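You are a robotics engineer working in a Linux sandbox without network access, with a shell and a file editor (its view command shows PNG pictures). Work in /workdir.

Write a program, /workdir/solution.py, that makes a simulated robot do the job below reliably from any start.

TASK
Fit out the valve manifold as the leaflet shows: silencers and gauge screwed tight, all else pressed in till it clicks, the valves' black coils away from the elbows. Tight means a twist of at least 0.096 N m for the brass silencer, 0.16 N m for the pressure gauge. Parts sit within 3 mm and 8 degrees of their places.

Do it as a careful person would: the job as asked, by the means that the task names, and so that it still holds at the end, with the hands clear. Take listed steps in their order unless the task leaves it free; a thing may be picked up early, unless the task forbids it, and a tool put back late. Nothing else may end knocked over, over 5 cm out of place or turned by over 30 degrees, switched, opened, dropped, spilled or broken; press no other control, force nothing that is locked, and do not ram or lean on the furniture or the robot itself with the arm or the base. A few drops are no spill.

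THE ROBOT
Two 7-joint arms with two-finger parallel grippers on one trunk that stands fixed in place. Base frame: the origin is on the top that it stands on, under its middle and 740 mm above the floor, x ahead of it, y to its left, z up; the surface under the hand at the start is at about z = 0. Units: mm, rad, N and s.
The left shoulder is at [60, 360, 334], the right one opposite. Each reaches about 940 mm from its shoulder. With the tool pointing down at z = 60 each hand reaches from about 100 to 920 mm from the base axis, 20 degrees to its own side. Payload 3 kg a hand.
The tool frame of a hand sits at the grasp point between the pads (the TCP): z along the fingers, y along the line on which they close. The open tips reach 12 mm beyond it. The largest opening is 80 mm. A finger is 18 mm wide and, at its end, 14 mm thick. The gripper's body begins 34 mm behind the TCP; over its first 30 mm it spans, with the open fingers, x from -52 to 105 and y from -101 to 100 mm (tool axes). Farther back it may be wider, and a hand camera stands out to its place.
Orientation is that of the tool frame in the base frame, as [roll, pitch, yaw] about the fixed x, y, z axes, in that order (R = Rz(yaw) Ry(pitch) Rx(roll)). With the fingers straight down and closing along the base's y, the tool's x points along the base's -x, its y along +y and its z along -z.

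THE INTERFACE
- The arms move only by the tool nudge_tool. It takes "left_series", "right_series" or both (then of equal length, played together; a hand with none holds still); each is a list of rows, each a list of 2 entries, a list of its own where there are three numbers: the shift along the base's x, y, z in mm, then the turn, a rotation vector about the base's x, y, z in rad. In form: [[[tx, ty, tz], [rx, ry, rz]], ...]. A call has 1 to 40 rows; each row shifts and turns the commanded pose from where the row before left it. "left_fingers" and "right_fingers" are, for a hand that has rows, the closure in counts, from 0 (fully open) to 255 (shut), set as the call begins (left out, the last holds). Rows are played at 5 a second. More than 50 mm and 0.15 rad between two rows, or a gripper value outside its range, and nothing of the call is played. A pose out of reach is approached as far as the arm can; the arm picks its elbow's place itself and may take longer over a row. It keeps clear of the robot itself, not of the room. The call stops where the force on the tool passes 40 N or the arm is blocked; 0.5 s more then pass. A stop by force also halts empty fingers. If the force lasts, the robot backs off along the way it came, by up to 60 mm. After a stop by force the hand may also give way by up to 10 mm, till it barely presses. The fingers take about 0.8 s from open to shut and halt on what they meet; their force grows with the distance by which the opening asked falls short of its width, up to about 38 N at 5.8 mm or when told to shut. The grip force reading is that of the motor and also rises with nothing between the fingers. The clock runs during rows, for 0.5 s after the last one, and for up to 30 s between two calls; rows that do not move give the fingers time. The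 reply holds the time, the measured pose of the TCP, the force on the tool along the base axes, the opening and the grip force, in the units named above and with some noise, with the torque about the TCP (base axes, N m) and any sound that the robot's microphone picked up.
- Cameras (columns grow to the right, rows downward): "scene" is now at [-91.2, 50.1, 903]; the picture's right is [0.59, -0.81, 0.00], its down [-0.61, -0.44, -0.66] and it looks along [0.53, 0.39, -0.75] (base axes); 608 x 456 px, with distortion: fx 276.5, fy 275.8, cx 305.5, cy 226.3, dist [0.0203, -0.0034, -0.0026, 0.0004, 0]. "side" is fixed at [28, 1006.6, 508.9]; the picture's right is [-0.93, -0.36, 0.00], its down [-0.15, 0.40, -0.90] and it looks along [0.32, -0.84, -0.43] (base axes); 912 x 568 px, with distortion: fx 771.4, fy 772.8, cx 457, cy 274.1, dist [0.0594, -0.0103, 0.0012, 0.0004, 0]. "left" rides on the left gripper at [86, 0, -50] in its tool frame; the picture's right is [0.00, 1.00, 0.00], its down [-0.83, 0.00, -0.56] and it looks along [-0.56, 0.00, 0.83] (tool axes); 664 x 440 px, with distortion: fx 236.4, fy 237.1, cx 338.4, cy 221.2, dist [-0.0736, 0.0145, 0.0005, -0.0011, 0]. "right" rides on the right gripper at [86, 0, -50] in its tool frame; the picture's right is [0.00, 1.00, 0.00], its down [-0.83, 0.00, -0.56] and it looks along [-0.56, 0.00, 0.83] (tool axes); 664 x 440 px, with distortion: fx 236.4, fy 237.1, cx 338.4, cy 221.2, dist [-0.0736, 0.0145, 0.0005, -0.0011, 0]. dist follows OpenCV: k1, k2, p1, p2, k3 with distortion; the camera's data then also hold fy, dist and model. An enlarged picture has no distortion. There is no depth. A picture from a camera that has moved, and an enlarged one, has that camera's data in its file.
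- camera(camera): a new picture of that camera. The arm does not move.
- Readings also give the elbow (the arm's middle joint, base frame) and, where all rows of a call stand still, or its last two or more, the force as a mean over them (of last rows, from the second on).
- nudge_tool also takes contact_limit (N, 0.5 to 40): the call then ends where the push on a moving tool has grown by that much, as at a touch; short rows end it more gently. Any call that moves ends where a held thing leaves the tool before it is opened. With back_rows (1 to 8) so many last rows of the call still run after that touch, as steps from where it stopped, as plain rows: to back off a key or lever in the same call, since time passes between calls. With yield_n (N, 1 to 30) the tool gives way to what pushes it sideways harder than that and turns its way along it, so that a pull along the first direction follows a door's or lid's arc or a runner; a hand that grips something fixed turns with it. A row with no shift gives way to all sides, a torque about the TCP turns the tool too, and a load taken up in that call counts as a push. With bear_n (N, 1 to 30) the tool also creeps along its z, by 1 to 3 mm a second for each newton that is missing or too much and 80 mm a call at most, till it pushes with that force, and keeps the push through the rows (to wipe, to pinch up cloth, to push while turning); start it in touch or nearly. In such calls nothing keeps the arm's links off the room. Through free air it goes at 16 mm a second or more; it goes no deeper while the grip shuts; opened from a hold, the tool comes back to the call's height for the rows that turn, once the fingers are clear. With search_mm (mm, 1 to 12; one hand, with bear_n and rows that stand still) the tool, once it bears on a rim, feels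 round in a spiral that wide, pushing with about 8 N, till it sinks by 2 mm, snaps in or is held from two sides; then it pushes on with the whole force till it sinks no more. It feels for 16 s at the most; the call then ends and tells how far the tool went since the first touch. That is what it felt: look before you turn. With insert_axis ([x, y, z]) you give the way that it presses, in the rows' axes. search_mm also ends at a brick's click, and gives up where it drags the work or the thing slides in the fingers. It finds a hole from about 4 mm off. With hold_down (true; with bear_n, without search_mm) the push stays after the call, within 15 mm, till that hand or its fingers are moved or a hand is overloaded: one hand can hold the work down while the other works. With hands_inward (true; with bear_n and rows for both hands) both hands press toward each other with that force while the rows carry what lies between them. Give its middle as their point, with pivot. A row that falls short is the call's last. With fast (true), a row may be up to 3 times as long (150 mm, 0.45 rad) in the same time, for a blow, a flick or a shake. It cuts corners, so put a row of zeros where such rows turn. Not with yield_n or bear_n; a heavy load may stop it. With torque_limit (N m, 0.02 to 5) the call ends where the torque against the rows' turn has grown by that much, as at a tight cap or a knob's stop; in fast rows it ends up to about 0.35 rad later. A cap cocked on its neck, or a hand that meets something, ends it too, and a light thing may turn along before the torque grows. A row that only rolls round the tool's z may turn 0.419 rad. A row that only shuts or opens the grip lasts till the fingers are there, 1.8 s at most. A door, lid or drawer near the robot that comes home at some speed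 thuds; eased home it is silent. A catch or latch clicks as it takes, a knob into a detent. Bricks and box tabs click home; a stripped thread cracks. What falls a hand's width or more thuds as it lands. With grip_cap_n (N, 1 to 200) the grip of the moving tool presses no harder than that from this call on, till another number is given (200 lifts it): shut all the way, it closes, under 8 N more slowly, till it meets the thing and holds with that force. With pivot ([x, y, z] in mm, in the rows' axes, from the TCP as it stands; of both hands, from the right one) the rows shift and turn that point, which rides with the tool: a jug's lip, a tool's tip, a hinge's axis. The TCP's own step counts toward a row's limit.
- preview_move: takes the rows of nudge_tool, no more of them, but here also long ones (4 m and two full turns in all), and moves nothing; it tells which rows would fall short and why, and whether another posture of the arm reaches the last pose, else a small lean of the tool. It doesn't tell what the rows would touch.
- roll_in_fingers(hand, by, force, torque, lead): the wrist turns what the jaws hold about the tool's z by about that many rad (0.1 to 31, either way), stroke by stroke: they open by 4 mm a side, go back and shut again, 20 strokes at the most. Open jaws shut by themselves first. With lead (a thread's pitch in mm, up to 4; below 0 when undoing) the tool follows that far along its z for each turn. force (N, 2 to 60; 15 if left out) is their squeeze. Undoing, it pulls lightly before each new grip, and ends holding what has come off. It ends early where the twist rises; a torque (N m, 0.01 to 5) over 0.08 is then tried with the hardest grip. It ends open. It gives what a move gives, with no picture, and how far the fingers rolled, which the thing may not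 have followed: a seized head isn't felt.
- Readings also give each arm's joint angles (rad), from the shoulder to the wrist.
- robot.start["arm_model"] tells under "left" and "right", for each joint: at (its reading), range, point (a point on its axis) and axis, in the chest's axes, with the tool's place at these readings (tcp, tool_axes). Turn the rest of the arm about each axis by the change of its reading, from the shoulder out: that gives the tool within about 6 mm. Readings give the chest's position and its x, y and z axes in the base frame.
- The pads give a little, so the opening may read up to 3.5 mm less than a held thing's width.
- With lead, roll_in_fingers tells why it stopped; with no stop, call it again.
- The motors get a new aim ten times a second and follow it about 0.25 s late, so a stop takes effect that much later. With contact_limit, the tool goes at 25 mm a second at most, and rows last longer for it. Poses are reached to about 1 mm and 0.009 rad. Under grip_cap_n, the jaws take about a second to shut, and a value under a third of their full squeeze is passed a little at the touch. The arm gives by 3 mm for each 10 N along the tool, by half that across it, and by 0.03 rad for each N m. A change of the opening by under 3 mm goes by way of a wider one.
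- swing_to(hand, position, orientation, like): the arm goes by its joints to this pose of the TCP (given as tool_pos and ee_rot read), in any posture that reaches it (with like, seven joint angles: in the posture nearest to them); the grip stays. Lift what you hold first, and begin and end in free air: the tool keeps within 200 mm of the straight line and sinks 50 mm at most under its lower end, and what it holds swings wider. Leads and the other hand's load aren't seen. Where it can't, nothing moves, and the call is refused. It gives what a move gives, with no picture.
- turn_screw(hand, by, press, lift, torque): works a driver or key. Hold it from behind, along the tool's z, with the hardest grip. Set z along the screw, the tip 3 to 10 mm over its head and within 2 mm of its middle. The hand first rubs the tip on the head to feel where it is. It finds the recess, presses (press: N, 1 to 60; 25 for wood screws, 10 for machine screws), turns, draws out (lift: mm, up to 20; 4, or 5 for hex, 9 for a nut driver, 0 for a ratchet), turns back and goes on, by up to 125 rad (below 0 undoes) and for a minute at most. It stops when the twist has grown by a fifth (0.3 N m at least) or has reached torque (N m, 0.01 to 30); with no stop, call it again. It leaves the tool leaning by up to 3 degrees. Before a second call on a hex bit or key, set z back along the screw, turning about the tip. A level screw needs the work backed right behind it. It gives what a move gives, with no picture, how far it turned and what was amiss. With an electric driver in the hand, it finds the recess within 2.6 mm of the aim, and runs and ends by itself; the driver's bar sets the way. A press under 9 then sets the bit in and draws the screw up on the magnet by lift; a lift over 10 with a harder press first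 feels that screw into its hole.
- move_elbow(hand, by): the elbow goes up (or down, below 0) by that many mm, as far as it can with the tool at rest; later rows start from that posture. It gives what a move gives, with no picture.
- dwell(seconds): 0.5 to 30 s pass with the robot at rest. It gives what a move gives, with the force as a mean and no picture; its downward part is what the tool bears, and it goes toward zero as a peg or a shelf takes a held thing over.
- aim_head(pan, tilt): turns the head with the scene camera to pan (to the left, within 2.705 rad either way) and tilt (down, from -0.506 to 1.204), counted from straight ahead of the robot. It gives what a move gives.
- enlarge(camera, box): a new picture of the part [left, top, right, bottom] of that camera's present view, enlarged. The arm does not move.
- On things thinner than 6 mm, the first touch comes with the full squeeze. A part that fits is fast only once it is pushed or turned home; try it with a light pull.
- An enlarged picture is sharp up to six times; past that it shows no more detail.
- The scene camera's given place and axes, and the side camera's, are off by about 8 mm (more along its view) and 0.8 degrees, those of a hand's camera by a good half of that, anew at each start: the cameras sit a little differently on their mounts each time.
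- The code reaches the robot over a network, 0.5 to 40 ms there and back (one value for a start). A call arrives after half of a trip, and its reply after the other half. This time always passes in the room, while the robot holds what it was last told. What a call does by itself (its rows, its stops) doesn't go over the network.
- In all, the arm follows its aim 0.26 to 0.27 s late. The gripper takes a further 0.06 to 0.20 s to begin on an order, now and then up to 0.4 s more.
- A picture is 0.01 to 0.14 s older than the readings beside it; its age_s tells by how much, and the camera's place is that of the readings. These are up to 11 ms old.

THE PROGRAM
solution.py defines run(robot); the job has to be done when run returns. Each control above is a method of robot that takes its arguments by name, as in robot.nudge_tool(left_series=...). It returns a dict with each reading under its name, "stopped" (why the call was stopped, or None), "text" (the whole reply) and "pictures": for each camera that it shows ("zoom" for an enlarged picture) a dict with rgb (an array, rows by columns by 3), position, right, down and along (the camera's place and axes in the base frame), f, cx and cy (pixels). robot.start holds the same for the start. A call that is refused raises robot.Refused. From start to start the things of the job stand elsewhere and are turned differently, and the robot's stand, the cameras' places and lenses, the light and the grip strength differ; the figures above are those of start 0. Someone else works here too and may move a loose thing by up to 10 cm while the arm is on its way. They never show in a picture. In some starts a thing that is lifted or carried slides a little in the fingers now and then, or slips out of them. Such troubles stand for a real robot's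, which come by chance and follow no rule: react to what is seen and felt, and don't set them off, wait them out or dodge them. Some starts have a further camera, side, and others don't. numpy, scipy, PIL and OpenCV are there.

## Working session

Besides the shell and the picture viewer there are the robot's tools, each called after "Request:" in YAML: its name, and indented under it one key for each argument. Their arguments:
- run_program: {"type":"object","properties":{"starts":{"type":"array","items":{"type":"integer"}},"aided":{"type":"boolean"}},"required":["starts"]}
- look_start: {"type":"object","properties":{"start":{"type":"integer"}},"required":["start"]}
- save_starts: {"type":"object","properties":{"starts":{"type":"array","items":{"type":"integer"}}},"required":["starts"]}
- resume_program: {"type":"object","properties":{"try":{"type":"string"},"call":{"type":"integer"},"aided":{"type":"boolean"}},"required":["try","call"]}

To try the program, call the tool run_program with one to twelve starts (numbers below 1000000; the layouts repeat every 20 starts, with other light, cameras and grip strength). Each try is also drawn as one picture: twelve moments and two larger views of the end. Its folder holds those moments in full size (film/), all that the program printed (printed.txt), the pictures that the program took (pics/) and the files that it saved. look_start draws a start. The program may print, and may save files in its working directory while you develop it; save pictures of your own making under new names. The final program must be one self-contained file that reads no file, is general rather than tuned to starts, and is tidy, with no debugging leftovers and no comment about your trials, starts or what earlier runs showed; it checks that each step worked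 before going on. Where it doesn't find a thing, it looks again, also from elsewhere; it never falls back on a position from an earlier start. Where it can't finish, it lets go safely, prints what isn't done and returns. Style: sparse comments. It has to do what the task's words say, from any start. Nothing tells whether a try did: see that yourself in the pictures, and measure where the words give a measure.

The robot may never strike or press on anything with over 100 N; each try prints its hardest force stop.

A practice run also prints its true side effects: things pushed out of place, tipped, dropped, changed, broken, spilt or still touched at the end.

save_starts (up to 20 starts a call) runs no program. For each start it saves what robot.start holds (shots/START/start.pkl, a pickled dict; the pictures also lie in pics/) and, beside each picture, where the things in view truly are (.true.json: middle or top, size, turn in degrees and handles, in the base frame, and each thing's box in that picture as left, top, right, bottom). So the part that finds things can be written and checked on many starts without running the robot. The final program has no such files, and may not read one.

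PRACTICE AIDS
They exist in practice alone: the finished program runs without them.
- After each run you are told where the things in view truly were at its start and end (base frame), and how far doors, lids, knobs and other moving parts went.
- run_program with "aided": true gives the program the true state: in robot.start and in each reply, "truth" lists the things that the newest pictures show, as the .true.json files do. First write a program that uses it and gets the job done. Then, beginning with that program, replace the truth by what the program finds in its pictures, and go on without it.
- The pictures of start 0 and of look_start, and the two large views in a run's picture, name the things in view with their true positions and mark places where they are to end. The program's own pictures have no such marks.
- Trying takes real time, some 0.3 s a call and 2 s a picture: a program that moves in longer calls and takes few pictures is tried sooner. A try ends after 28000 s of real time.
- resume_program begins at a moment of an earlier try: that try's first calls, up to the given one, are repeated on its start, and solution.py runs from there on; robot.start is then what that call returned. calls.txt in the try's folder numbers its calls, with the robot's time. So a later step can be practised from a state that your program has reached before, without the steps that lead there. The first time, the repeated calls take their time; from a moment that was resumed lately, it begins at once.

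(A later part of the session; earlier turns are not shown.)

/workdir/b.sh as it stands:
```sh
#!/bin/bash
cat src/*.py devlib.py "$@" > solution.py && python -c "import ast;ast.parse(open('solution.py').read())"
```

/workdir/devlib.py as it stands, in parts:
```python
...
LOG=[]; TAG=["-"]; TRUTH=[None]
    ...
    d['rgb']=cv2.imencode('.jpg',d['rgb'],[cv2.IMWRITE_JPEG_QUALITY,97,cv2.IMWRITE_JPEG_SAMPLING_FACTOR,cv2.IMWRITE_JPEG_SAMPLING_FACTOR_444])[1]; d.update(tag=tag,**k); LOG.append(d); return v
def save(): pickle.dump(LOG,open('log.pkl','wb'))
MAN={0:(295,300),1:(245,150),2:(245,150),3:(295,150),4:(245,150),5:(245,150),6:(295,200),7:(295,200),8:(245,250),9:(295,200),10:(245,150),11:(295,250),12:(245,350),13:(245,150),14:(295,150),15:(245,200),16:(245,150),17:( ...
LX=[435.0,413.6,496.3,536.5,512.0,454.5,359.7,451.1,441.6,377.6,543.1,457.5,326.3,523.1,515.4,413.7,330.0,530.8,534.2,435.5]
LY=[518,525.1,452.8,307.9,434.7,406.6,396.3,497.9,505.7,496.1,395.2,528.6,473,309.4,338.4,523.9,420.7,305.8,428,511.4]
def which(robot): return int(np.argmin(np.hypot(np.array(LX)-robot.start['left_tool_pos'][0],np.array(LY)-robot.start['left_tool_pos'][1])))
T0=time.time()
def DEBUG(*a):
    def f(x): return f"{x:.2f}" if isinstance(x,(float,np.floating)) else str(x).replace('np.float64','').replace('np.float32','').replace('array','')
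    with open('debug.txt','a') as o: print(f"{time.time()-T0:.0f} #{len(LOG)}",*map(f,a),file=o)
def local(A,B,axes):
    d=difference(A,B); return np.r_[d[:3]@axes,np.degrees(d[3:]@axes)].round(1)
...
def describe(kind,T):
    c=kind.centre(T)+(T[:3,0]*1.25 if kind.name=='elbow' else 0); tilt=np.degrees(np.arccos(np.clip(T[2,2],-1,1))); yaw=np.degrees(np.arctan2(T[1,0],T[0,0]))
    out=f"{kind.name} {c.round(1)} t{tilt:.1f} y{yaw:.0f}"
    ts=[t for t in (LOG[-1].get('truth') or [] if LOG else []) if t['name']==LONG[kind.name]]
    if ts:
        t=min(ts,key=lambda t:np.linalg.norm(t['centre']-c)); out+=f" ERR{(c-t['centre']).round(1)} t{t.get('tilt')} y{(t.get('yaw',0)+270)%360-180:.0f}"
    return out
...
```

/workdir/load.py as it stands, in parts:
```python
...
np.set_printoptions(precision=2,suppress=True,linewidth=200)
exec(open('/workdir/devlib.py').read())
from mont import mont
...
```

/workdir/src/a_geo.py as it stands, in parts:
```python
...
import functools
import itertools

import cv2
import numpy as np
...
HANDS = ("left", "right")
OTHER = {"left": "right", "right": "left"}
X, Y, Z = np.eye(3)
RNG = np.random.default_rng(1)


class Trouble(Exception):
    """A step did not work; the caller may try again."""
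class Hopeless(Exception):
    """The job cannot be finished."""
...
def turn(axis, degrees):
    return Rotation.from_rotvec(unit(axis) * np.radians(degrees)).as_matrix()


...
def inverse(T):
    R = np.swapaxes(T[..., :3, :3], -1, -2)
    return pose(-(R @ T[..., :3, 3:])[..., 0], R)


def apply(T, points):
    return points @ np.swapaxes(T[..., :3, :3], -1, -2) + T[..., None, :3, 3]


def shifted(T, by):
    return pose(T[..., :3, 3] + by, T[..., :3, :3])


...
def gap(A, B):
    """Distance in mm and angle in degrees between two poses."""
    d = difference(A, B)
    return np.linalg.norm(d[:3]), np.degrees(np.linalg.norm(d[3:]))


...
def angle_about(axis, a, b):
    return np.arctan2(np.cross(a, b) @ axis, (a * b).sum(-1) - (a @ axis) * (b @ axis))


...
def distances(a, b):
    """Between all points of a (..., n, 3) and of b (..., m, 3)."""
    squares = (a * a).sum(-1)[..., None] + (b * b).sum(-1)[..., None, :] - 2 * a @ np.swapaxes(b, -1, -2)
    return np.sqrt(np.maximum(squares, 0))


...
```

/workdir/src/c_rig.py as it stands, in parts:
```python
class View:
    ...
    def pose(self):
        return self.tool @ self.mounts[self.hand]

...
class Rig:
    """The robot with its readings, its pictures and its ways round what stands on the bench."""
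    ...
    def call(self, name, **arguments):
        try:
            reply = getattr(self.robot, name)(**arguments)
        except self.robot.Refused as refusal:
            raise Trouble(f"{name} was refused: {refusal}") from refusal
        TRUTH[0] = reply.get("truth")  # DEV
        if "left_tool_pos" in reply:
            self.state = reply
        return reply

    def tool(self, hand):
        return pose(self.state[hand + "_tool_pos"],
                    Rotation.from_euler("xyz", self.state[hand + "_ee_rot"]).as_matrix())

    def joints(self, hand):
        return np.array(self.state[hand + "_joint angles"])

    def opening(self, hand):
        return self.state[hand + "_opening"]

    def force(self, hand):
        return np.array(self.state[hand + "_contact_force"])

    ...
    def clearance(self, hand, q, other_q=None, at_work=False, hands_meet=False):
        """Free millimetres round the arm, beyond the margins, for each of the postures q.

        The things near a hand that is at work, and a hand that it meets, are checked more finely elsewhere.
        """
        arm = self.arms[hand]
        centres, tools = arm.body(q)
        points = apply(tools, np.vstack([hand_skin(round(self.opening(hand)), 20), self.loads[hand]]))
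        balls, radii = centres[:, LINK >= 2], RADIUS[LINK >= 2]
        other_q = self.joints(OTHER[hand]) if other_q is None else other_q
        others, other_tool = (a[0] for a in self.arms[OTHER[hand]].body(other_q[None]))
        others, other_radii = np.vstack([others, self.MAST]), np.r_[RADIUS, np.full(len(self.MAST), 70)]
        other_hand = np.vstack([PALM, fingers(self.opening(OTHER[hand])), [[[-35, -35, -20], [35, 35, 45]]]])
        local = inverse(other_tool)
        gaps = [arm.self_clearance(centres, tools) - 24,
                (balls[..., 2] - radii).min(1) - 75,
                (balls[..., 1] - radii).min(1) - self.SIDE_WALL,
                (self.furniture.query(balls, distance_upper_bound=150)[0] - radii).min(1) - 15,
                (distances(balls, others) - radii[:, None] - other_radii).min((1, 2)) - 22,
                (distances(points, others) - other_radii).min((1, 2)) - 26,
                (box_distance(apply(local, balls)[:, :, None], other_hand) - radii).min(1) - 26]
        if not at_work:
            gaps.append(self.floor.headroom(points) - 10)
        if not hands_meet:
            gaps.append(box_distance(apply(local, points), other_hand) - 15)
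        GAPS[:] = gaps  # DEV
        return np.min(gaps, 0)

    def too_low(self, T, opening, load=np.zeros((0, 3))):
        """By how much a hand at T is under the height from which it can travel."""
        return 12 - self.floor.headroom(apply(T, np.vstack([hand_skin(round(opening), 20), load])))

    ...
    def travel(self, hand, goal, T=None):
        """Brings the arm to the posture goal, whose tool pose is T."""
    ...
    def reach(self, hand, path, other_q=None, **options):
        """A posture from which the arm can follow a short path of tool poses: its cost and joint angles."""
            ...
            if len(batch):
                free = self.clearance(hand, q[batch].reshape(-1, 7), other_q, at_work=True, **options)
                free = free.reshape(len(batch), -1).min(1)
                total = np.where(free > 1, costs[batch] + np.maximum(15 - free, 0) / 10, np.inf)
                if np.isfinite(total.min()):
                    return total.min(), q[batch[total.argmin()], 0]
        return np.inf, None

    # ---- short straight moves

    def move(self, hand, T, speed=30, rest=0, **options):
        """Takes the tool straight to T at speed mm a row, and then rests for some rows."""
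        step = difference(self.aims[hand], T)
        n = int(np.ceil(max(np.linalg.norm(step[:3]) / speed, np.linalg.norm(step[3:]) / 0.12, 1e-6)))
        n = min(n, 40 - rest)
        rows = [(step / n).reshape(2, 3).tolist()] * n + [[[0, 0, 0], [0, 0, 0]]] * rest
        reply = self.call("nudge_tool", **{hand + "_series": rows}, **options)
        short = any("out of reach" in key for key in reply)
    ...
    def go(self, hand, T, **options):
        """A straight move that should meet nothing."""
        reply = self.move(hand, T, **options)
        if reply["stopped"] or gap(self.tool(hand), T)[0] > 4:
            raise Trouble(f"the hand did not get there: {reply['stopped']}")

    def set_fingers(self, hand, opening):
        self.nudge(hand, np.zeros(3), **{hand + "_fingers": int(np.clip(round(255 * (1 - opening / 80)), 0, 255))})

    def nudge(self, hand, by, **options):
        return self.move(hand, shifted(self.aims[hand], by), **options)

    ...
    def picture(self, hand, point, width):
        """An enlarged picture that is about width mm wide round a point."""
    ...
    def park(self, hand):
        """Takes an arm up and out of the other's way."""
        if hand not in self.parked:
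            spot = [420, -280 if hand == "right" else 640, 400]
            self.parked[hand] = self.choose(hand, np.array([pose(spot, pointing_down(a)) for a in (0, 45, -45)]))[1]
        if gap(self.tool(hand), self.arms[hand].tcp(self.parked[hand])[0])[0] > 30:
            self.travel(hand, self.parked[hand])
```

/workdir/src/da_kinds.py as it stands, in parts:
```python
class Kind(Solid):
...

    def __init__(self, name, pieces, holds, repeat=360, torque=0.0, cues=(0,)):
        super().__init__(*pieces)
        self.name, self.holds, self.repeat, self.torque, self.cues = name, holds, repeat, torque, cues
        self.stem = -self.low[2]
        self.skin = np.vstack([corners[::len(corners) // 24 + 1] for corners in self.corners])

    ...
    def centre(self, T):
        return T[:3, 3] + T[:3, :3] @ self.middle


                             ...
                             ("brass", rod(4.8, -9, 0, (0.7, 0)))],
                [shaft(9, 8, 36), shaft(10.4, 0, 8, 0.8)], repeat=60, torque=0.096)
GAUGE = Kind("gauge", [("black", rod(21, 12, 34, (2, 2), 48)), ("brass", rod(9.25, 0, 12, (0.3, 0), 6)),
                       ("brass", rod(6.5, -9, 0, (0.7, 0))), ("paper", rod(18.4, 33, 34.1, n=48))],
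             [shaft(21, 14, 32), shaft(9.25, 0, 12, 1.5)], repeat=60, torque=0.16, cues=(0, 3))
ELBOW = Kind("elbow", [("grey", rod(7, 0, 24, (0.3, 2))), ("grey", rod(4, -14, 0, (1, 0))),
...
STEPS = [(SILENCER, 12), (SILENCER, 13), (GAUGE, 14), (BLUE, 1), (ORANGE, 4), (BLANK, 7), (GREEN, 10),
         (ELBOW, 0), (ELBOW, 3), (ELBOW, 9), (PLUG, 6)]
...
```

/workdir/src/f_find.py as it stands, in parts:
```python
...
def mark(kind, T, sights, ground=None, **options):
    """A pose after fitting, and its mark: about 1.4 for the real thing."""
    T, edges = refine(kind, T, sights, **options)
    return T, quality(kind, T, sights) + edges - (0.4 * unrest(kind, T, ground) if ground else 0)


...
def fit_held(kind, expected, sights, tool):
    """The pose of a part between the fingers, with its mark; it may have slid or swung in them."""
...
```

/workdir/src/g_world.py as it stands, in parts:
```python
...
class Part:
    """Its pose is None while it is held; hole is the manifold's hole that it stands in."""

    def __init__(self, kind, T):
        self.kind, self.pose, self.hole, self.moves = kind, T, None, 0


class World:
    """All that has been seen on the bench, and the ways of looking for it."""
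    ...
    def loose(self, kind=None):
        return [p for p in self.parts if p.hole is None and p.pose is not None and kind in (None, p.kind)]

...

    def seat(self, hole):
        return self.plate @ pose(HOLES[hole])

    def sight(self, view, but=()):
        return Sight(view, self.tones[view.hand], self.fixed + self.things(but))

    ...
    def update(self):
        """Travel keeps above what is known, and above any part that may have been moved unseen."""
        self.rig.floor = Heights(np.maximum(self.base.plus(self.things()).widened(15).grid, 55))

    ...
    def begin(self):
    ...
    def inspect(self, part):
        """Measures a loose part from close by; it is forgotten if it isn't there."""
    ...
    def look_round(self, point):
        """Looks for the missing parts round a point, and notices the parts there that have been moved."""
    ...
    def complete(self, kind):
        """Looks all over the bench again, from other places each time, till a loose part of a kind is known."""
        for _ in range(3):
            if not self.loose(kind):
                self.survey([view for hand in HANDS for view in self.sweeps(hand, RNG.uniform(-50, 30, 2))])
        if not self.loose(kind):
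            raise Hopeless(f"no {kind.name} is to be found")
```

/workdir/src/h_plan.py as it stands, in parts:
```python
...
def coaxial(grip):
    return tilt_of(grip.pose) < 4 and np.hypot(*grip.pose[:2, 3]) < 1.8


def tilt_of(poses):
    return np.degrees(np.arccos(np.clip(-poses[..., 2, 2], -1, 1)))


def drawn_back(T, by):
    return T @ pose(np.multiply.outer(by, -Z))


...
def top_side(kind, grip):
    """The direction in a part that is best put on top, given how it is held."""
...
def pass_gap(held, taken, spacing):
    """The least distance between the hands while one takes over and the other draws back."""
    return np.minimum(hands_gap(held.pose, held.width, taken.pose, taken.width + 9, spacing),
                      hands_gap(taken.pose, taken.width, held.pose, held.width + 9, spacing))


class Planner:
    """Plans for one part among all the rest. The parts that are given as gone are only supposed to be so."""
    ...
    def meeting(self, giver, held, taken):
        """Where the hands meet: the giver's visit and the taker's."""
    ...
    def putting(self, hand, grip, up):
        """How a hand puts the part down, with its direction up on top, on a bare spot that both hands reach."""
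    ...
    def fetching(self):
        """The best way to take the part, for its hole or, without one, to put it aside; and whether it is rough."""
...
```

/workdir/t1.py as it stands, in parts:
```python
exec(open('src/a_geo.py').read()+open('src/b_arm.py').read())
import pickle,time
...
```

```bash
cd /workdir && python - <<'E'
p='src/c_rig.py'; s=open(p).read()
s=s.replace("- radii).min(1) - 15,\n                (distances(balls","- radii).min(1) - (3 if at_work else 15),\n                (distances(balls")
s=s.replace('''    # ---- short straight moves
''','''    def arrive(self, hand, path, **options):
        """Brings a hand to the beginning of a path, in a posture from which it can follow it."""
        q = self.reach(hand, path, self.joints(OTHER[hand]), **options)[1]
        if q is None:
            raise Trouble("the arm cannot get there")
        self.travel(hand, q, path[0])

    # ---- short straight moves
''')
s=s.replace('''        TRUTH[0] = reply.get("truth")  # DEV
''','''        TRUTH[0] = reply.get("truth")  # DEV
        NOTE(name, arguments, reply)  # DEV
''')
open(p,'w').write(s)
p='src/a_geo.py'; s=open(p).read()
s=s.replace("import itertools\n","import itertools\nimport warnings\n").replace("RNG = np.random.default_rng(1)\n","RNG = np.random.default_rng(1)\nwarnings.filterwarnings(\"ignore\", \"Gimbal lock\")\n")
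open(p,'w').write(s)
p='src/g_world.py'; s=open(p).read()
s=s.replace('''    """Its pose is None while it is held; hole is the manifold's hole that it stands in."""
''','''    """Its pose is None while it is held; hole is the manifold's hole that it stands in, fast or not yet."""
''').replace("self.kind, self.pose, self.hole, self.moves = kind, T, None, 0","self.kind, self.pose, self.hole, self.fast, self.moves, self.doubted = kind, T, None, False, 0, False")
s=s.replace('''    def seat(self, hole):''','''    def occupant(self, hole):
        return next((part for part in self.parts if part.hole == hole), None)

    def seat(self, hole):''')
open(p,'w').write(s)
E
cat >> devlib.py <<'E'
NCALL=[0]
def NOTE(name,args,r):
    NCALL[0]+=1
    extra={k:str(v)[:150] for k,v in r.items() if v is not None and not k.startswith(('left_','right_','chest','head','text','time','pictures','truth','arm_model'))}
    if extra:
        h='left' if args.get('hand')=='left' or 'left_series' in args else 'right'
        DEBUG("      call",NCALL[0],name,h,r.get(h+'_tool_pos'),r.get(h+'_contact_force'),r.get(h+'_wrist_torque'),r.get(h+'_opening'),extra)
def SAY(*a):
    DEBUG(f"[c{NCALL[0]}]",*a)
E
cat > src/i_job.py <<'E'


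# ---------------------------------------------------------------- the job

def unspun(kind, T, like):
    """The pose T of a round part, turned about its axis to match another."""
    if kind.repeat == 360:
        return T
    return T @ pose(R=turn(Z, np.degrees(angle_about(T[:3, 2], T[:3, 0], like[:3, 0]))))


def clicked(reply):
    return any(word in str(reply.get("heard")) for word in ("snap", "click"))


class Job:
    """One part at a time is held: by this hand, with this grip."""

    def __init__(self, robot):
        self.rig = Rig(robot)
        self.world = World(self.rig)
        self.part = self.hand = self.grip = self.lay_up = self.lost = None

    def work(self):
        for attempt in range(3):
            with contextlib.suppress(Trouble):
                self.world.begin()
                break
        else:
            raise Hopeless("the manifold could not be measured")
        for _ in range(3):
            for kind, hole in STEPS:
                self.fit(kind, hole)
            if self.review():
                return

    def fit(self, kind, hole):
        """One step of the leaflet, from whatever state it is in."""
        for _ in range(30):
            standing = self.world.occupant(hole)
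            if standing and standing.fast:
                return
            try:
                if self.part:
                    self.carry_on(hole)
                elif self.lost is not None:
                    point, self.lost = self.lost, None
                    self.world.look_round(point)
                elif standing:
                    self.fasten(standing)
                else:
                    self.fetch(kind, hole)
            except Trouble as trouble:
                print(f"{kind.name}: {trouble}")
                SAY("TROUBLE", trouble)  # DEV
                self.recover()
        raise Hopeless(f"the {kind.name} could not be fitted")

    def recover(self):
        if self.part and self.rig.opening(self.hand) < 3:
            self.forget(self.part, self.rig.tool(self.hand)[:3, 3])
            self.release(30)
        elif self.part:
            self.part.moves += 0.5
            self.lay_up = top_side(self.part.kind, self.grip)

    def forget(self, part, point):
        self.world.parts.remove(part)
        self.lost = point * [1, 1, 0]

    # ---- holding

    def held_pose(self):
        return self.rig.tool(self.hand) @ inverse(self.grip.pose)

    def hold(self, part, hand, grip):
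        self.part, self.hand, self.grip, part.pose = part, hand, grip, None
        self.rig.loads = {hand: apply(inverse(grip.pose), part.kind.skin), OTHER[hand]: np.zeros((0, 3))}

    def release(self, opening):
        self.rig.loads[self.hand] = np.zeros((0, 3))
        self.part = self.lay_up = None
        self.rig.set_fingers(self.hand, opening)

    def measure(self, hands=()):
        """Finds how the part sits in the fingers; gives by how many mm and degrees that has changed."""
        kind, expected = self.part.kind, self.held_pose()
        if self.rig.opening(self.hand) < 3:
            raise Trouble("the part has slipped out of the fingers")
        TAG[0] = "held"  # DEV
        sights = [self.world.sight(self.rig.picture(hand, kind.centre(expected), 120)) for hand in (self.hand, *hands)]
        T, merit = fit_held(kind, expected, sights, self.rig.tool(self.hand))
        SAY("held", describe(kind, T), merit, self.rig.opening(self.hand))  # DEV
        if merit < 0.7:
            raise Trouble("the part is not seen clearly in the fingers")
        T = unspun(kind, T, expected)
        self.hold(self.part, self.hand, Grip(inverse(T) @ self.rig.tool(self.hand), self.grip.width))
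        return gap(expected, T)

    def descend(self, visit):
        """Follows a visit's path down with empty fingers and shuts them."""
        rig, hand = self.rig, visit.hand
        rig.move(hand, visit.path[1], contact_limit=6)
        for _ in range(2):
            if gap(rig.tool(hand), visit.path[1])[0] < 38 and gap(rig.tool(hand), visit.path[2])[0] > 2:
                rig.move(hand, visit.path[2], speed=4, rest=1, contact_limit=4)
        if gap(rig.tool(hand), visit.path[2])[0] > 3:
            rig.move(hand, visit.path[0])
            raise Trouble("the fingers met something")
        rig.set_fingers(hand, 0)

    # ---- taking

    def fetch(self, kind, hole):
        """Takes the handiest part of a kind, or else a part that is in its way."""
        world = self.world
        world.complete(kind)
        visit, rough, part = cheapest_of([(*Planner(world, part, hole).fetching(), part) for part in world.loose(kind)])
        if visit.hand:
            return self.pick(part, visit, rough)
        for part in world.loose(kind):
            places = np.array([kind.centre(part.pose), world.seat(hole)[:3, 3]])
            near = sorted((other for other in world.loose() if other is not part),
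                          key=lambda other: distances(apply(other.pose, other.kind.skin), places).min())
            for count, other in enumerate(near[:4], 1):
                if Planner(world, part, hole, near[:count]).fetching()[0].hand:
                    visit, rough = Planner(world, other).fetching()
                    if visit.hand:
                        return self.pick(other, visit, rough, aside=True)
        for part in world.loose(kind):
            world.inspect(part)
        raise Trouble("there is no room for the hand")

    def pick(self, part, visit, rough, aside=False):
        rig, world, hand, kind = self.rig, self.world, visit.hand, part.kind
        SAY("pick", describe(kind, part.pose), hand, visit.cost, visit.grip.width, visit.opening, tilt_of(visit.path[2]), rough, aside)  # DEV
        rig.park(OTHER[hand])
        rig.set_fingers(hand, visit.opening)
        rig.arrive(hand, visit.path)
        TAG[0] = "hover"  # DEV
        seen = world.sight(rig.picture(hand, kind.centre(part.pose), 130), [part])
        T, merit = mark(kind, part.pose, [seen], stiffness=(1, 1, 3, 3, 3, 1))
        SAY(" hover", merit, local(part.pose, T, np.eye(3)))  # DEV
        if (merit < 0.95 or gap(T, part.pose)[0] > 2) and not part.doubted:
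            return self.check(part)
        try:
            self.descend(visit)
        except Trouble:
            self.check(part)
            raise
        if rig.opening(hand) < 3:
            rig.set_fingers(hand, visit.opening)
            rig.move(hand, visit.path[0])
            self.check(part)
            raise Trouble("the fingers shut on nothing")
        up, width = part.pose[2, :3], rig.opening(hand) + 1
        self.hold(part, hand, Grip(inverse(part.pose) @ rig.tool(hand), width if rough else visit.grip.width))
        world.update()
        if rough or aside:
            self.lay_up = up if rough else top_side(kind, self.grip)
        rig.go(hand, visit.path[1], speed=8)
        rig.go(hand, shifted(visit.path[1], max(rig.too_low(visit.path[1], width, rig.loads[hand]), 0) * Z))
        self.measure()

    def check(self, part):
        """Has another close look at a loose part, which may have been moved."""
        before = part.pose
        if self.world.inspect(part):
            part.doubted = gap(before, unspun(part.kind, part.pose, before))[0] < 2
        else:
            self.lost = part.kind.centre(before) * [1, 1, 0]

    # ---- the three ways on

    def carry_on(self, hole):
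        planner = Planner(self.world, self.part, hole)
        if self.lay_up is None:
            seating = planner.seating(self.hand, self.grip)
            passing = planner.passing(self.hand, self.grip) if seating.cost > 6 else NO_WAY
            SAY("onward", seating.cost, passing.cost)  # DEV
            if seating.cost <= min(passing.cost, planner.detour):
                return self.insert(seating, hole)
            if passing.cost <= planner.detour:
                give, take = planner.meeting(self.hand, self.grip, passing.grip)
                if give.hand:
                    return self.hand_over(give, take)
            self.lay_up = top_side(self.part.kind, self.grip)
        self.put_down(planner.putting(self.hand, self.grip, self.lay_up))

    def put_down(self, visit):
        rig, part, hand = self.rig, self.part, self.hand
        if not visit.hand:
            raise Trouble("no place to put the part down")
        SAY("put", visit.cost, visit.path[2][:3, 3])  # DEV
        rig.park(OTHER[hand])
        rig.arrive(hand, visit.path)
        rig.move(hand, visit.path[1], contact_limit=6)
        if gap(rig.tool(hand), visit.path[1])[0] < 5:
            rig.move(hand, shifted(visit.path[2], -1.5 * Z), speed=3, rest=1, contact_limit=3)
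        if rig.opening(hand) < 3:
            raise Trouble("the part has slipped out of the fingers")
        rig.move(hand, rig.tool(hand))
        part.pose, part.moves, part.doubted = self.held_pose(), part.moves + 1, False
        self.release(max(visit.opening, rig.opening(hand) + 10))
        self.world.update()
        rig.move(hand, visit.path[1], speed=8)
        self.check(part)

    def hand_over(self, give, take):
        rig, giver, taker = self.rig, give.hand, take.hand
        SAY("pass", give.cost, take.grip.width, take.grip.pose[:3, 3], take.grip.pose[:3, 2])  # DEV
        rig.park(taker)
        rig.set_fingers(taker, take.opening)
        rig.arrive(giver, give.path)
        try:
            rig.arrive(taker, take.path, hands_meet=True)
            self.measure([taker])
            if pass_gap(self.grip, take.grip, 4) < 1:
                raise Trouble("the part has slid in the fingers")
            self.descend(take._replace(path=drawn_back(self.held_pose() @ take.grip.pose, np.array([70, 35, 0]))))
            SAY(" taken", rig.opening(taker), rig.force(taker))  # DEV
            if abs(rig.opening(taker) + 1 - take.grip.width) > 4:
                rig.set_fingers(taker, take.opening)
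                rig.move(taker, take.path[0])
                raise Trouble("the other hand did not get hold of the part")
            grip = Grip(inverse(self.held_pose()) @ rig.tool(taker), take.grip.width)
            rig.set_fingers(giver, give.opening)
            self.hold(self.part, taker, grip)
            rig.move(giver, drawn_back(rig.tool(giver), 70), speed=8)
            self.measure([giver])
        finally:
            rig.park(OTHER[self.hand])

    def insert(self, visit, hole):
        rig, part, hand, kind = self.rig, self.part, self.hand, self.part.kind
        SAY("insert", hand, visit.cost, visit.opening, tilt_of(visit.path[2]), visit.grip.pose[:3, 3])  # DEV
        self.hold(part, hand, Grip(pose(R=(visit.path[2] @ inverse(self.grip.pose))[:3, :3].T @ np.eye(3)) @ np.eye(4), 0) and self.grip)
        rig.park(OTHER[hand])
        rig.arrive(hand, visit.path)
        rig.go(hand, visit.path[1])
        moved, turned = self.measure()
        if moved > 2.5 or turned > 4:
            return
        seat = unspun(kind, self.world.seat(hole), self.held_pose())
        T = seat @ self.grip.pose
        rig.go(hand, shifted(T, (kind.stem + 4) * Z), speed=8, rest=2)
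        self.set_in(T)
        part.hole = hole
        if not kind.torque:
            fast = self.press(T)
        else:
            fast = coaxial(self.grip) and self.screw(kind)
        self.release(max(visit.opening, rig.opening(hand)))
        part.pose = seat
        self.confirm(part, hand, fast)

    def set_in(self, T):
        """Lowers the held part till its stem is in the hole; T is the tool's pose with the part seated."""
        rig, hand, kind = self.rig, self.hand, self.part.kind

        def sunk():
            return kind.stem - (rig.tool(hand)[2, 3] - T[2, 3])

        rig.move(hand, shifted(T, 4 * Z), speed=1.5, contact_limit=4)
        SAY(" lowered", sunk(), rig.force(hand))  # DEV
        if kind.torque or sunk() < 4:
            rig.nudge(hand, np.zeros(3), rest=10, bear_n=8, search_mm=4, insert_axis=[0, 0, -1])
            SAY(" searched", sunk(), rig.force(hand), local(T, rig.tool(hand), np.eye(3)))  # DEV
        if rig.opening(hand) < 3 or sunk() < (1.5 if kind.torque else 4):
            rig.nudge(hand, 35 * Z, speed=8)
            raise Trouble("the part did not go into its hole")

    def press(self, T):
        rig, hand = self.rig, self.hand
        down = np.r_[0, 0, T[2, 3] - 9 - rig.aims[hand][2, 3]]
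        reply = rig.nudge(hand, down, speed=1, contact_limit=float(np.clip(23 - rig.force(hand)[2], 5, 23)))
        SAY(" pressed", rig.force(hand), local(T, rig.tool(hand), np.eye(3)), reply.get("heard"))  # DEV
        rig.move(hand, rig.tool(hand), rest=1)
        return clicked(reply)

    def screw(self, kind):
        """Rolls the part home; whether it came up tight."""
        for _ in range(3):
            reply = self.rig.call("roll_in_fingers", hand=self.hand, by=31, force=15, torque=1.3 * kind.torque,
                                  lead=kind.lead)
            self.rig.aims[self.hand] = self.rig.tool(self.hand)
            if reply["stopped"]:
                return "rose to the torque" in reply["stopped"]
        return False

    # ---- in the hole

    def confirm(self, part, hand, fast):
        """Lifts the hand and looks how the part stands in its hole."""
        self.rig.nudge(hand, 45 * Z, speed=8)
        self.judge(part, fast, [self.rig.picture(hand, part.kind.centre(part.pose), 130)])

    def judge(self, part, fast, views):
        world, kind = self.world, part.kind
        seat, sights = world.seat(part.hole), [world.sight(view, [part]) for view in views]
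        T, merit = max((mark(kind, seat @ pose(up * Z, turn(Z, yaw)), sights, stiffness=(20, 20, 0.3, 10, 10, 0.3))
                        for up in (0, 3, 6) for yaw in ((0, 20, 40) if kind.torque else (0,))), key=lambda f: f[1])
        high, turned = T[2, 3] - seat[2, 3], gap(seat, unspun(kind, T, seat))[1]
        SAY(" judged", describe(kind, T), merit, high, turned, fast)  # DEV
        part.pose, part.fast = T, fast and merit > 0.9 and high < 2 and turned < 6
        if merit <= 0.9:
            part.hole = None
            self.check(part)
        world.update()

    def fasten(self, part):
        raise Hopeless("not written")

    def review(self):
        return True

    def finish(self):
        with contextlib.suppress(Trouble):
            if self.part:
                self.put_down(Planner(self.world, self.part).putting(self.hand, self.grip, top_side(self.part.kind, self.grip)))
        for hand in HANDS:
            with contextlib.suppress(Trouble):
                self.rig.park(hand)


def cheapest_of(options):
    return min(options, key=lambda option: option[0].cost)


def run(robot):
    job = Job(robot)
    JOB.append(job)  # DEV
    try:
        job.work()
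    except Hopeless as reason:
        print(f"Giving up: {reason}.")
    finally:  # DEV
        save()  # DEV
    job.finish()
    left = [kind.name for kind, hole in STEPS if not getattr(job.world.occupant(hole), "fast", False)]
    print("Not fitted: " + ", ".join(left) if left else "The manifold is fitted out.")
E
python - <<'E'
p='/workdir/src/i_job.py'; s=open(p).read()
import re
s=re.sub(r"        self.hold\(part, hand, Grip\(pose\(R=\(visit.path.*\n","",s)
open(p,'w').write(s)
p='/workdir/src/da_kinds.py'; s=open(p).read()
s=s.replace("repeat=360, torque=0.0, cues=(0,)):","repeat=360, torque=0.0, lead=0.0, cues=(0,)):").replace("self.name, self.holds, self.repeat, self.torque, self.cues = name, holds, repeat, torque, cues","self.name, self.holds, self.repeat, self.cues = name, holds, repeat, cues\n        self.torque, self.lead = torque, lead")
s=s.replace("torque=0.096)","torque=0.096, lead=1.2)").replace("torque=0.16,","torque=0.16, lead=1.4,")
open(p,'w').write(s)
s=open('/workdir/devlib.py').read()
s=s.replace("def save(): pickle.dump(LOG,open('log.pkl','wb'))","""JOB=[]
def save():
    pickle.dump(LOG,open('log.pkl','wb'))
    if JOB:
        w=JOB[0].world; pickle.dump(dict(mounts=w.rig.mounts,plate=w.plate,tones=w.tones,fixed=[T for _,T in w.fixed or []],parts=[(p.kind.name,p.pose,p.hole,p.fast) for p in w.parts],base=None if w.base is None else w.base.grid.astype(np.float16),bare=None if w.bare is None else w.bare.grid>0,parked=w.rig.parked),open('world.pkl','wb'))""")
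open('/workdir/devlib.py','w').write(s)
E
./b.sh && echo ok; grep -n "roll " runs/011_start*/printed.txt | cut -c1-250 | head
```

```text
ok
```

Request:
run_program:
  starts: [6,10,11,2]
  aided: true

```text
start 6: the program ran to its end; ended at 606 s after 261 calls; force stops 0; side effects: air silencer0 is still touched; picture: runs/019_start6/film.png
truly, at the start (base frame, mm): blue valve middle [304.0, 468.0, 27.0], turned -25.0 degrees; orange valve middle [367.0, 412.0, 27.0], turned 31.0 degrees; green valve middle [464.0, 338.0, 35.0], turned -94.0 degrees; blanking module middle [362.0, 335.0, 15.0], turned 68.0 degrees; elbow connector middle [364.0, 214.0, 19.0], turned 150.0 degrees; elbow connector middle [362.0, 102.0, 19.0], turned -46.0 degrees; elbow connector middle [477.0, 105.0, 25.0], turned -90.0 degrees; stop plug middle [270.0, 44.0, 17.0], turned 111.0 degrees; brass silencer middle [358.0, 162.0, 23.0], turned -32.0 degrees; brass silencer middle [416.0, -93.0, 23.0], turned -30.0 degrees; pressure gauge middle [364.0, 3.0, 22.0], turned -32.0 degrees; leaflet middle [624.0, 200.0, 133.0], turned -90.0 degrees; valve holder middle [462.0, 312.0, 10.0], turned -94.0 degrees; fitting holder middle [455.0, 75.0, 10.0], turned -90.0 degrees; output flange middle [460.0, -120.0, 7.0], turned -90.0 degrees; pin carrier middle [455.0, -215.0, 29.0], turned -75.0 degrees
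truly, at the end (base frame, mm): blue valve middle [304.0, 468.0, 27.0], turned -25.0 degrees; orange valve middle [367.0, 412.0, 27.0], turned 31.0 degrees; green valve middle [464.0, 338.0, 35.0], turned -94.0 degrees; blanking module middle [362.0, 335.0, 15.0], turned 68.0 degrees; elbow connector middle [364.0, 214.0, 19.0], turned 150.0 degrees; elbow connector middle [362.0, 102.0, 19.0], turned -46.0 degrees; elbow connector middle [477.0, 105.0, 25.0], turned -90.0 degrees; stop plug middle [270.0, 44.0, 17.0], turned 111.0 degrees; brass silencer middle [421.0, 640.0, 382.0], turned -52.0 degrees; brass silencer middle [262.0, 3.0, 9.0], turned 160.0 degrees; pressure gauge middle [364.0, 3.0, 22.0], turned -32.0 degrees; leaflet middle [624.0, -340.0, 133.0], turned -90.0 degrees; pin carrier middle [455.0, -215.0, 29.0], turned -75.0 degrees; knurled nut middle [475.0, -295.0, 12.0], turned -90.0 degrees; knurled nut middle [475.0, -355.0, 12.0], turned -90.0 degrees; brass cam middle [360.0, -215.0, 10.0], turned -40.0 degrees
truly, parts that move: third main switch turns from 0 (shut) to 90 (open) degrees: 90 at the start, 90 to 90 on the way, 90 at the end
  swing dev left [ 0.99 -0.03 -0.19  2.63 -0.39  0.91 -2.04] [-0.29 -0.    0.29  0.    0.01 -0.01 -0.01]
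  swing dev left [ 0.25 -0.05  0.1   2.65  0.44  0.89 -1.04] [ 0.2  -0.   -0.2   0.   -0.01 -0.01  0.02]
silencer: no free way for the arm
  swing dev left [ 1.   -0.03 -0.04  2.53  0.63  0.79 -2.14] [-0.15 -0.    0.16  0.    0.01 -0.   -0.01]
silencer: no free way for the arm
silencer: no free way for the arm
silencer: no free way for the arm
silencer: no free way for the arm
  swing dev left [ 1.03  0.17  0.09  2.59 -0.07  0.38 -0.13] [-0.18 -0.06  0.18 -0.   -0.01  0.06  0.01]
silencer: stopped (left hand): the held thing left the tool; the commanded pose is now the measured one
silencer: the hand did not get there: stopped in row 5 (left hand): the held thing left the tool; the commanded pose is now the measured one
silencer: no free way for the arm
silencer: no free way for the arm
silencer: no free way for the arm
silencer: no free way for the arm
silencer: no free way for the arm
silencer: no free way for the arm
silencer: no free way for the arm
silencer: no free way for the arm
silencer: no free way for the arm
silencer: no free way for the arm
silencer: no free way for the arm
Giving up: the silencer could not be fitted.
Not fitted: silencer, silencer, gauge, blue valve, orange valve, blanking module, green valve, elbow, elbow, elbow, plug

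start 10: the program ran to its end; ended at 210 s after 116 calls; force stops 0; side effects: none; picture: runs/019_start10/film.png
truly, at the start (base frame, mm): blue valve middle [326.0, 217.0, 27.0], turned 23.0 degrees; orange valve middle [205.0, 349.0, 27.0], turned 127.0 degrees; green valve middle [319.0, 313.0, 27.0], turned -124.0 degrees; blanking module middle [301.0, 385.0, 15.0], turned 49.0 degrees; elbow connector middle [518.0, -75.0, 19.0], turned 113.0 degrees; elbow connector middle [295.0, -80.0, 19.0], turned 53.0 degrees; elbow connector middle [329.0, 95.0, 19.0], turned 103.0 degrees; stop plug middle [483.0, -149.0, 17.0], turned 118.0 degrees; brass silencer middle [306.0, 2.0, 23.0], turned 60.0 degrees; brass silencer middle [346.0, 25.0, 23.0], turned 174.0 degrees; pressure gauge middle [404.0, -63.0, 33.0], turned -89.0 degrees; leaflet middle [572.0, 174.0, 133.0], turned -89.0 degrees; third main switch middle [570.0, 543.0, 8.0], turned to 90.0 degrees (shut 0.0, open 90.0); valve holder middle [405.0, 275.0, 10.0], turned -90.0 degrees; fitting holder middle [402.0, 19.0, 10.0], turned -89.0 degrees; output flange middle [410.0, -170.0, 7.0], turned -90.0 degrees
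truly, at the end (base frame, mm): blue valve middle [326.0, 217.0, 27.0], turned 23.0 degrees; orange valve middle [205.0, 349.0, 27.0], turned 127.0 degrees; green valve middle [319.0, 313.0, 27.0], turned -124.0 degrees; blanking module middle [301.0, 385.0, 15.0], turned 49.0 degrees; elbow connector middle [518.0, -75.0, 19.0], turned 113.0 degrees; elbow connector middle [295.0, -80.0, 19.0], turned 53.0 degrees; elbow connector middle [329.0, 95.0, 19.0], turned 103.0 degrees; stop plug middle [483.0, -149.0, 17.0], turned 118.0 degrees; brass silencer middle [306.0, 2.0, 23.0], turned 60.0 degrees; brass silencer middle [346.0, 25.0, 23.0], turned 174.0 degrees; pressure gauge middle [404.0, -63.0, 33.0], turned -89.0 degrees; output flange middle [410.0, -170.0, 7.0], turned -90.0 degrees; ball bearing middle [320.0, -185.0, 6.0], turned -90.0 degrees; pin carrier middle [405.0, -265.0, 29.0], turned -75.0 degrees; fitting holder middle [402.0, 19.0, 10.0], turned -89.0 degrees; ring roller middle [245.0, -165.0, 10.0], turned -90.0 degrees
truly, parts that move: third main switch turns from 0 (shut) to 90 (open) degrees: 90 at the start, 90 to 90 on the way, 90 at the end
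  swing dev right [-0.06  0.05  0.47  2.09  0.09  1.25  0.37] [ 0.22 -0.   -0.22  0.    0.01 -0.   -0.01]
  swing dev left [ 0.3  -0.07 -0.5   2.67  0.13  0.95 -1.34] [-0.18  0.    0.18 -0.    0.02  0.   -0.02]
silencer: no free way for the arm
silencer: no free way for the arm
silencer: no free way for the arm
silencer: no free way for the arm
silencer: no free way for the arm
silencer: no free way for the arm
silencer: no free way for the arm
silencer: no free way for the arm
silencer: no free way for the arm
silencer: no free way for the arm
silencer: no free way for the arm
silencer: no free way for the arm
silencer: no free way for the arm
silencer: no free way for the arm
silencer: no free way for the arm
silencer: no free way for the arm
silencer: no free way for the arm
silencer: no free way for the arm
silencer: no free way for the arm
silencer: no free way for the arm
silencer: no free way for the arm
silencer: no free way for the arm
silencer: no free way for the arm
silencer: no free way for the arm
silencer: no free way for the arm
silencer: no free way for the arm
silencer: no free way for the arm
silencer: no free way for the arm
silencer: no free way for the arm
silencer: no free way for the arm
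Giving up: the silencer could not be fitted.
Not fitted: silencer, silencer, gauge, blue valve, orange valve, blanking module, green valve, elbow, elbow, elbow, plug

start 11: the program ran to its end; ended at 820 s after 333 calls; force stops 0; side effects: none; picture: runs/019_start11/film.png
truly, at the start (base frame, mm): blue valve middle [399.0, 538.0, 27.0], turned -54.0 degrees; orange valve middle [288.0, 521.0, 27.0], turned -159.0 degrees; green valve middle [381.0, 366.0, 27.0], turned 9.0 degrees; blanking module middle [455.0, 297.0, 23.0], turned -90.0 degrees; elbow connector middle [382.0, 267.0, 19.0], turned 94.0 degrees; elbow connector middle [382.0, 229.0, 19.0], turned -6.0 degrees; elbow connector middle [460.0, 530.0, 19.0], turned 69.0 degrees; stop plug middle [503.0, -7.0, 17.0], turned 69.0 degrees; brass silencer middle [391.0, 96.0, 23.0], turned -18.0 degrees; brass silencer middle [384.0, 146.0, 23.0], turned -94.0 degrees; pressure gauge middle [372.0, 3.0, 22.0], turned 142.0 degrees; valve holder middle [455.0, 375.0, 10.0], turned -90.0 degrees; leaflet middle [624.0, 250.0, 133.0], turned -90.0 degrees; output flange middle [460.0, -70.0, 7.0], turned -90.0 degrees; third main switch middle [621.0, 642.0, 8.0], turned to 90.0 degrees (shut 0.0, open 90.0); fitting holder middle [455.0, 125.0, 10.0], turned -90.0 degrees
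truly, at the end (base frame, mm): blue valve middle [399.0, 538.0, 27.0], turned -54.0 degrees; orange valve middle [288.0, 521.0, 27.0], turned -159.0 degrees; green valve middle [381.0, 366.0, 27.0], turned 9.0 degrees; blanking module middle [455.0, 297.0, 23.0], turned -90.0 degrees; elbow connector middle [382.0, 267.0, 19.0], turned 94.0 degrees; elbow connector middle [382.0, 229.0, 19.0], turned -6.0 degrees; elbow connector middle [460.0, 530.0, 19.0], turned 69.0 degrees; stop plug middle [503.0, -7.0, 17.0], turned 69.0 degrees; brass silencer middle [230.0, 9.0, 23.0], turned -149.0 degrees; brass silencer middle [300.0, 41.0, 23.0], turned -150.0 degrees; pressure gauge middle [372.0, 3.0, 22.0], turned 142.0 degrees; leaflet middle [624.0, -290.0, 133.0], turned -90.0 degrees; knurled nut middle [475.0, -305.0, 12.0], turned -90.0 degrees; knurled nut middle [475.0, -245.0, 12.0], turned -90.0 degrees; pin carrier middle [455.0, -165.0, 29.0], turned -75.0 degrees; knurled nut middle [475.0, -365.0, 12.0], turned -90.0 degrees
truly, parts that move: third main switch turns from 0 (shut) to 90 (open) degrees: 90 at the start, 90 to 90 on the way, 90 at the end
  swing dev left [ 0.41  0.05 -0.03  2.51 -0.07  1.01  1.47] [-0.18  0.    0.18  0.   -0.01 -0.    0.01]
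silencer: no free way for the arm
silencer: no free way for the arm
silencer: no free way for the arm
silencer: no free way for the arm
silencer: no free way for the arm
  swing dev left [ 1.07 -0.04 -0.15  2.72 -0.01  0.47  0.97] [-0.2   0.    0.21 -0.    0.02  0.   -0.01]
silencer: no free way for the arm
  swing dev left [ 1.38 -0.03 -0.3   2.69 -0.02  0.49  0.57] [-0.34  0.    0.34  0.    0.02 -0.   -0.01]
silencer: no free way for the arm
silencer: no free way for the arm
  swing dev left [ 1.29 -0.05 -0.45  2.71 -0.05  0.48 -1.74] [-0.21  0.    0.22  0.    0.03 -0.   -0.01]
silencer: no free way for the arm
silencer: no free way for the arm
Giving up: the silencer could not be fitted.
Not fitted: silencer, silencer, gauge, blue valve, orange valve, blanking module, green valve, elbow, elbow, elbow, plug

start 2: the program ran to its end; ended at 602 s after 142 calls; force stops 0; side effects: none; picture: runs/019_start2/film.png
truly, at the start (base frame, mm): blue valve middle [373.0, 436.0, 27.0], turned 48.0 degrees; orange valve middle [308.0, 374.0, 27.0], turned -4.0 degrees; green valve middle [405.0, 301.0, 35.0], turned -90.0 degrees; blanking module middle [328.0, 169.0, 15.0], turned -105.0 degrees; elbow connector middle [291.0, -123.0, 19.0], turned 56.0 degrees; elbow connector middle [498.0, -115.0, 19.0], turned -13.0 degrees; elbow connector middle [337.0, 257.0, 7.0], turned 43.0 degrees; stop plug middle [317.0, 105.0, 7.0], turned -83.0 degrees; brass silencer middle [409.0, -122.0, 23.0], turned -94.0 degrees; brass silencer middle [346.0, -50.0, 9.0], turned 122.0 degrees; pressure gauge middle [313.0, 4.0, 21.0], turned -59.0 degrees; third main switch middle [571.0, 542.0, 8.0], turned to 90.0 degrees (shut 0.0, open 90.0);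 leaflet middle [572.0, 190.0, 133.0], turned -92.0 degrees; valve holder middle [405.0, 275.0, 10.0], turned -90.0 degrees; fitting holder middle [410.0, 34.0, 10.0], turned -90.0 degrees; output flange middle [410.0, -170.0, 7.0], turned -90.0 degrees
truly, at the end (base frame, mm): blue valve middle [373.0, 436.0, 27.0], turned 48.0 degrees; orange valve middle [308.0, 374.0, 27.0], turned -4.0 degrees; green valve middle [405.0, 301.0, 35.0], turned -90.0 degrees; blanking module middle [328.0, 169.0, 15.0], turned -105.0 degrees; elbow connector middle [291.0, -123.0, 19.0], turned 56.0 degrees; elbow connector middle [498.0, -115.0, 19.0], turned -13.0 degrees; elbow connector middle [337.0, 257.0, 7.0], turned 43.0 degrees; stop plug middle [317.0, 105.0, 7.0], turned -83.0 degrees; brass silencer middle [409.0, -122.0, 23.0], turned -94.0 degrees; brass silencer middle [346.0, -50.0, 9.0], turned 122.0 degrees; pressure gauge middle [313.0, 4.0, 21.0], turned -59.0 degrees; leaflet middle [574.0, -390.0, 133.0], turned -90.0 degrees; pin carrier middle [405.0, -265.0, 29.0], turned -75.0 degrees; knurled nut middle [425.0, -345.0, 12.0], turned -90.0 degrees; knurled nut middle [425.0, -405.0, 12.0], turned -90.0 degrees; brass cam middle [310.0, -265.0, 10.0], turned -40.0 degrees
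truly, parts that move: third main switch turns from 0 (shut) to 90 (open) degrees: 90 at the start, 90 to 90 on the way, 90 at the end
  swing dev left [ 0.48 -0.04  0.15  2.73  0.62  0.75 -0.94] [ 0.18 -0.   -0.19 -0.   -0.01  0.    0.  ]
silencer: no free way for the arm
silencer: no free way for the arm
silencer: no free way for the arm
silencer: no free way for the arm
silencer: no free way for the arm
silencer: no free way for the arm
silencer: no free way for the arm
silencer: no free way for the arm
silencer: no free way for the arm
silencer: no free way for the arm
silencer: no free way for the arm
silencer: no free way for the arm
silencer: no free way for the arm
silencer: no free way for the arm
silencer: no free way for the arm
silencer: no free way for the arm
silencer: no free way for the arm
silencer: no free way for the arm
silencer: no free way for the arm
silencer: no free way for the arm
silencer: no free way for the arm
silencer: no free way for the arm
silencer: no free way for the arm
silencer: no free way for the arm
silencer: no free way for the arm
silencer: no free way for the arm
silencer: no free way for the arm
silencer: no free way for the arm
silencer: no free way for the arm
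silencer: no free way for the arm
Giving up: the silencer could not be fitted.
Not fitted: silencer, silencer, gauge, blue valve, orange valve, blanking module, green valve, elbow, elbow, elbow, plug
```

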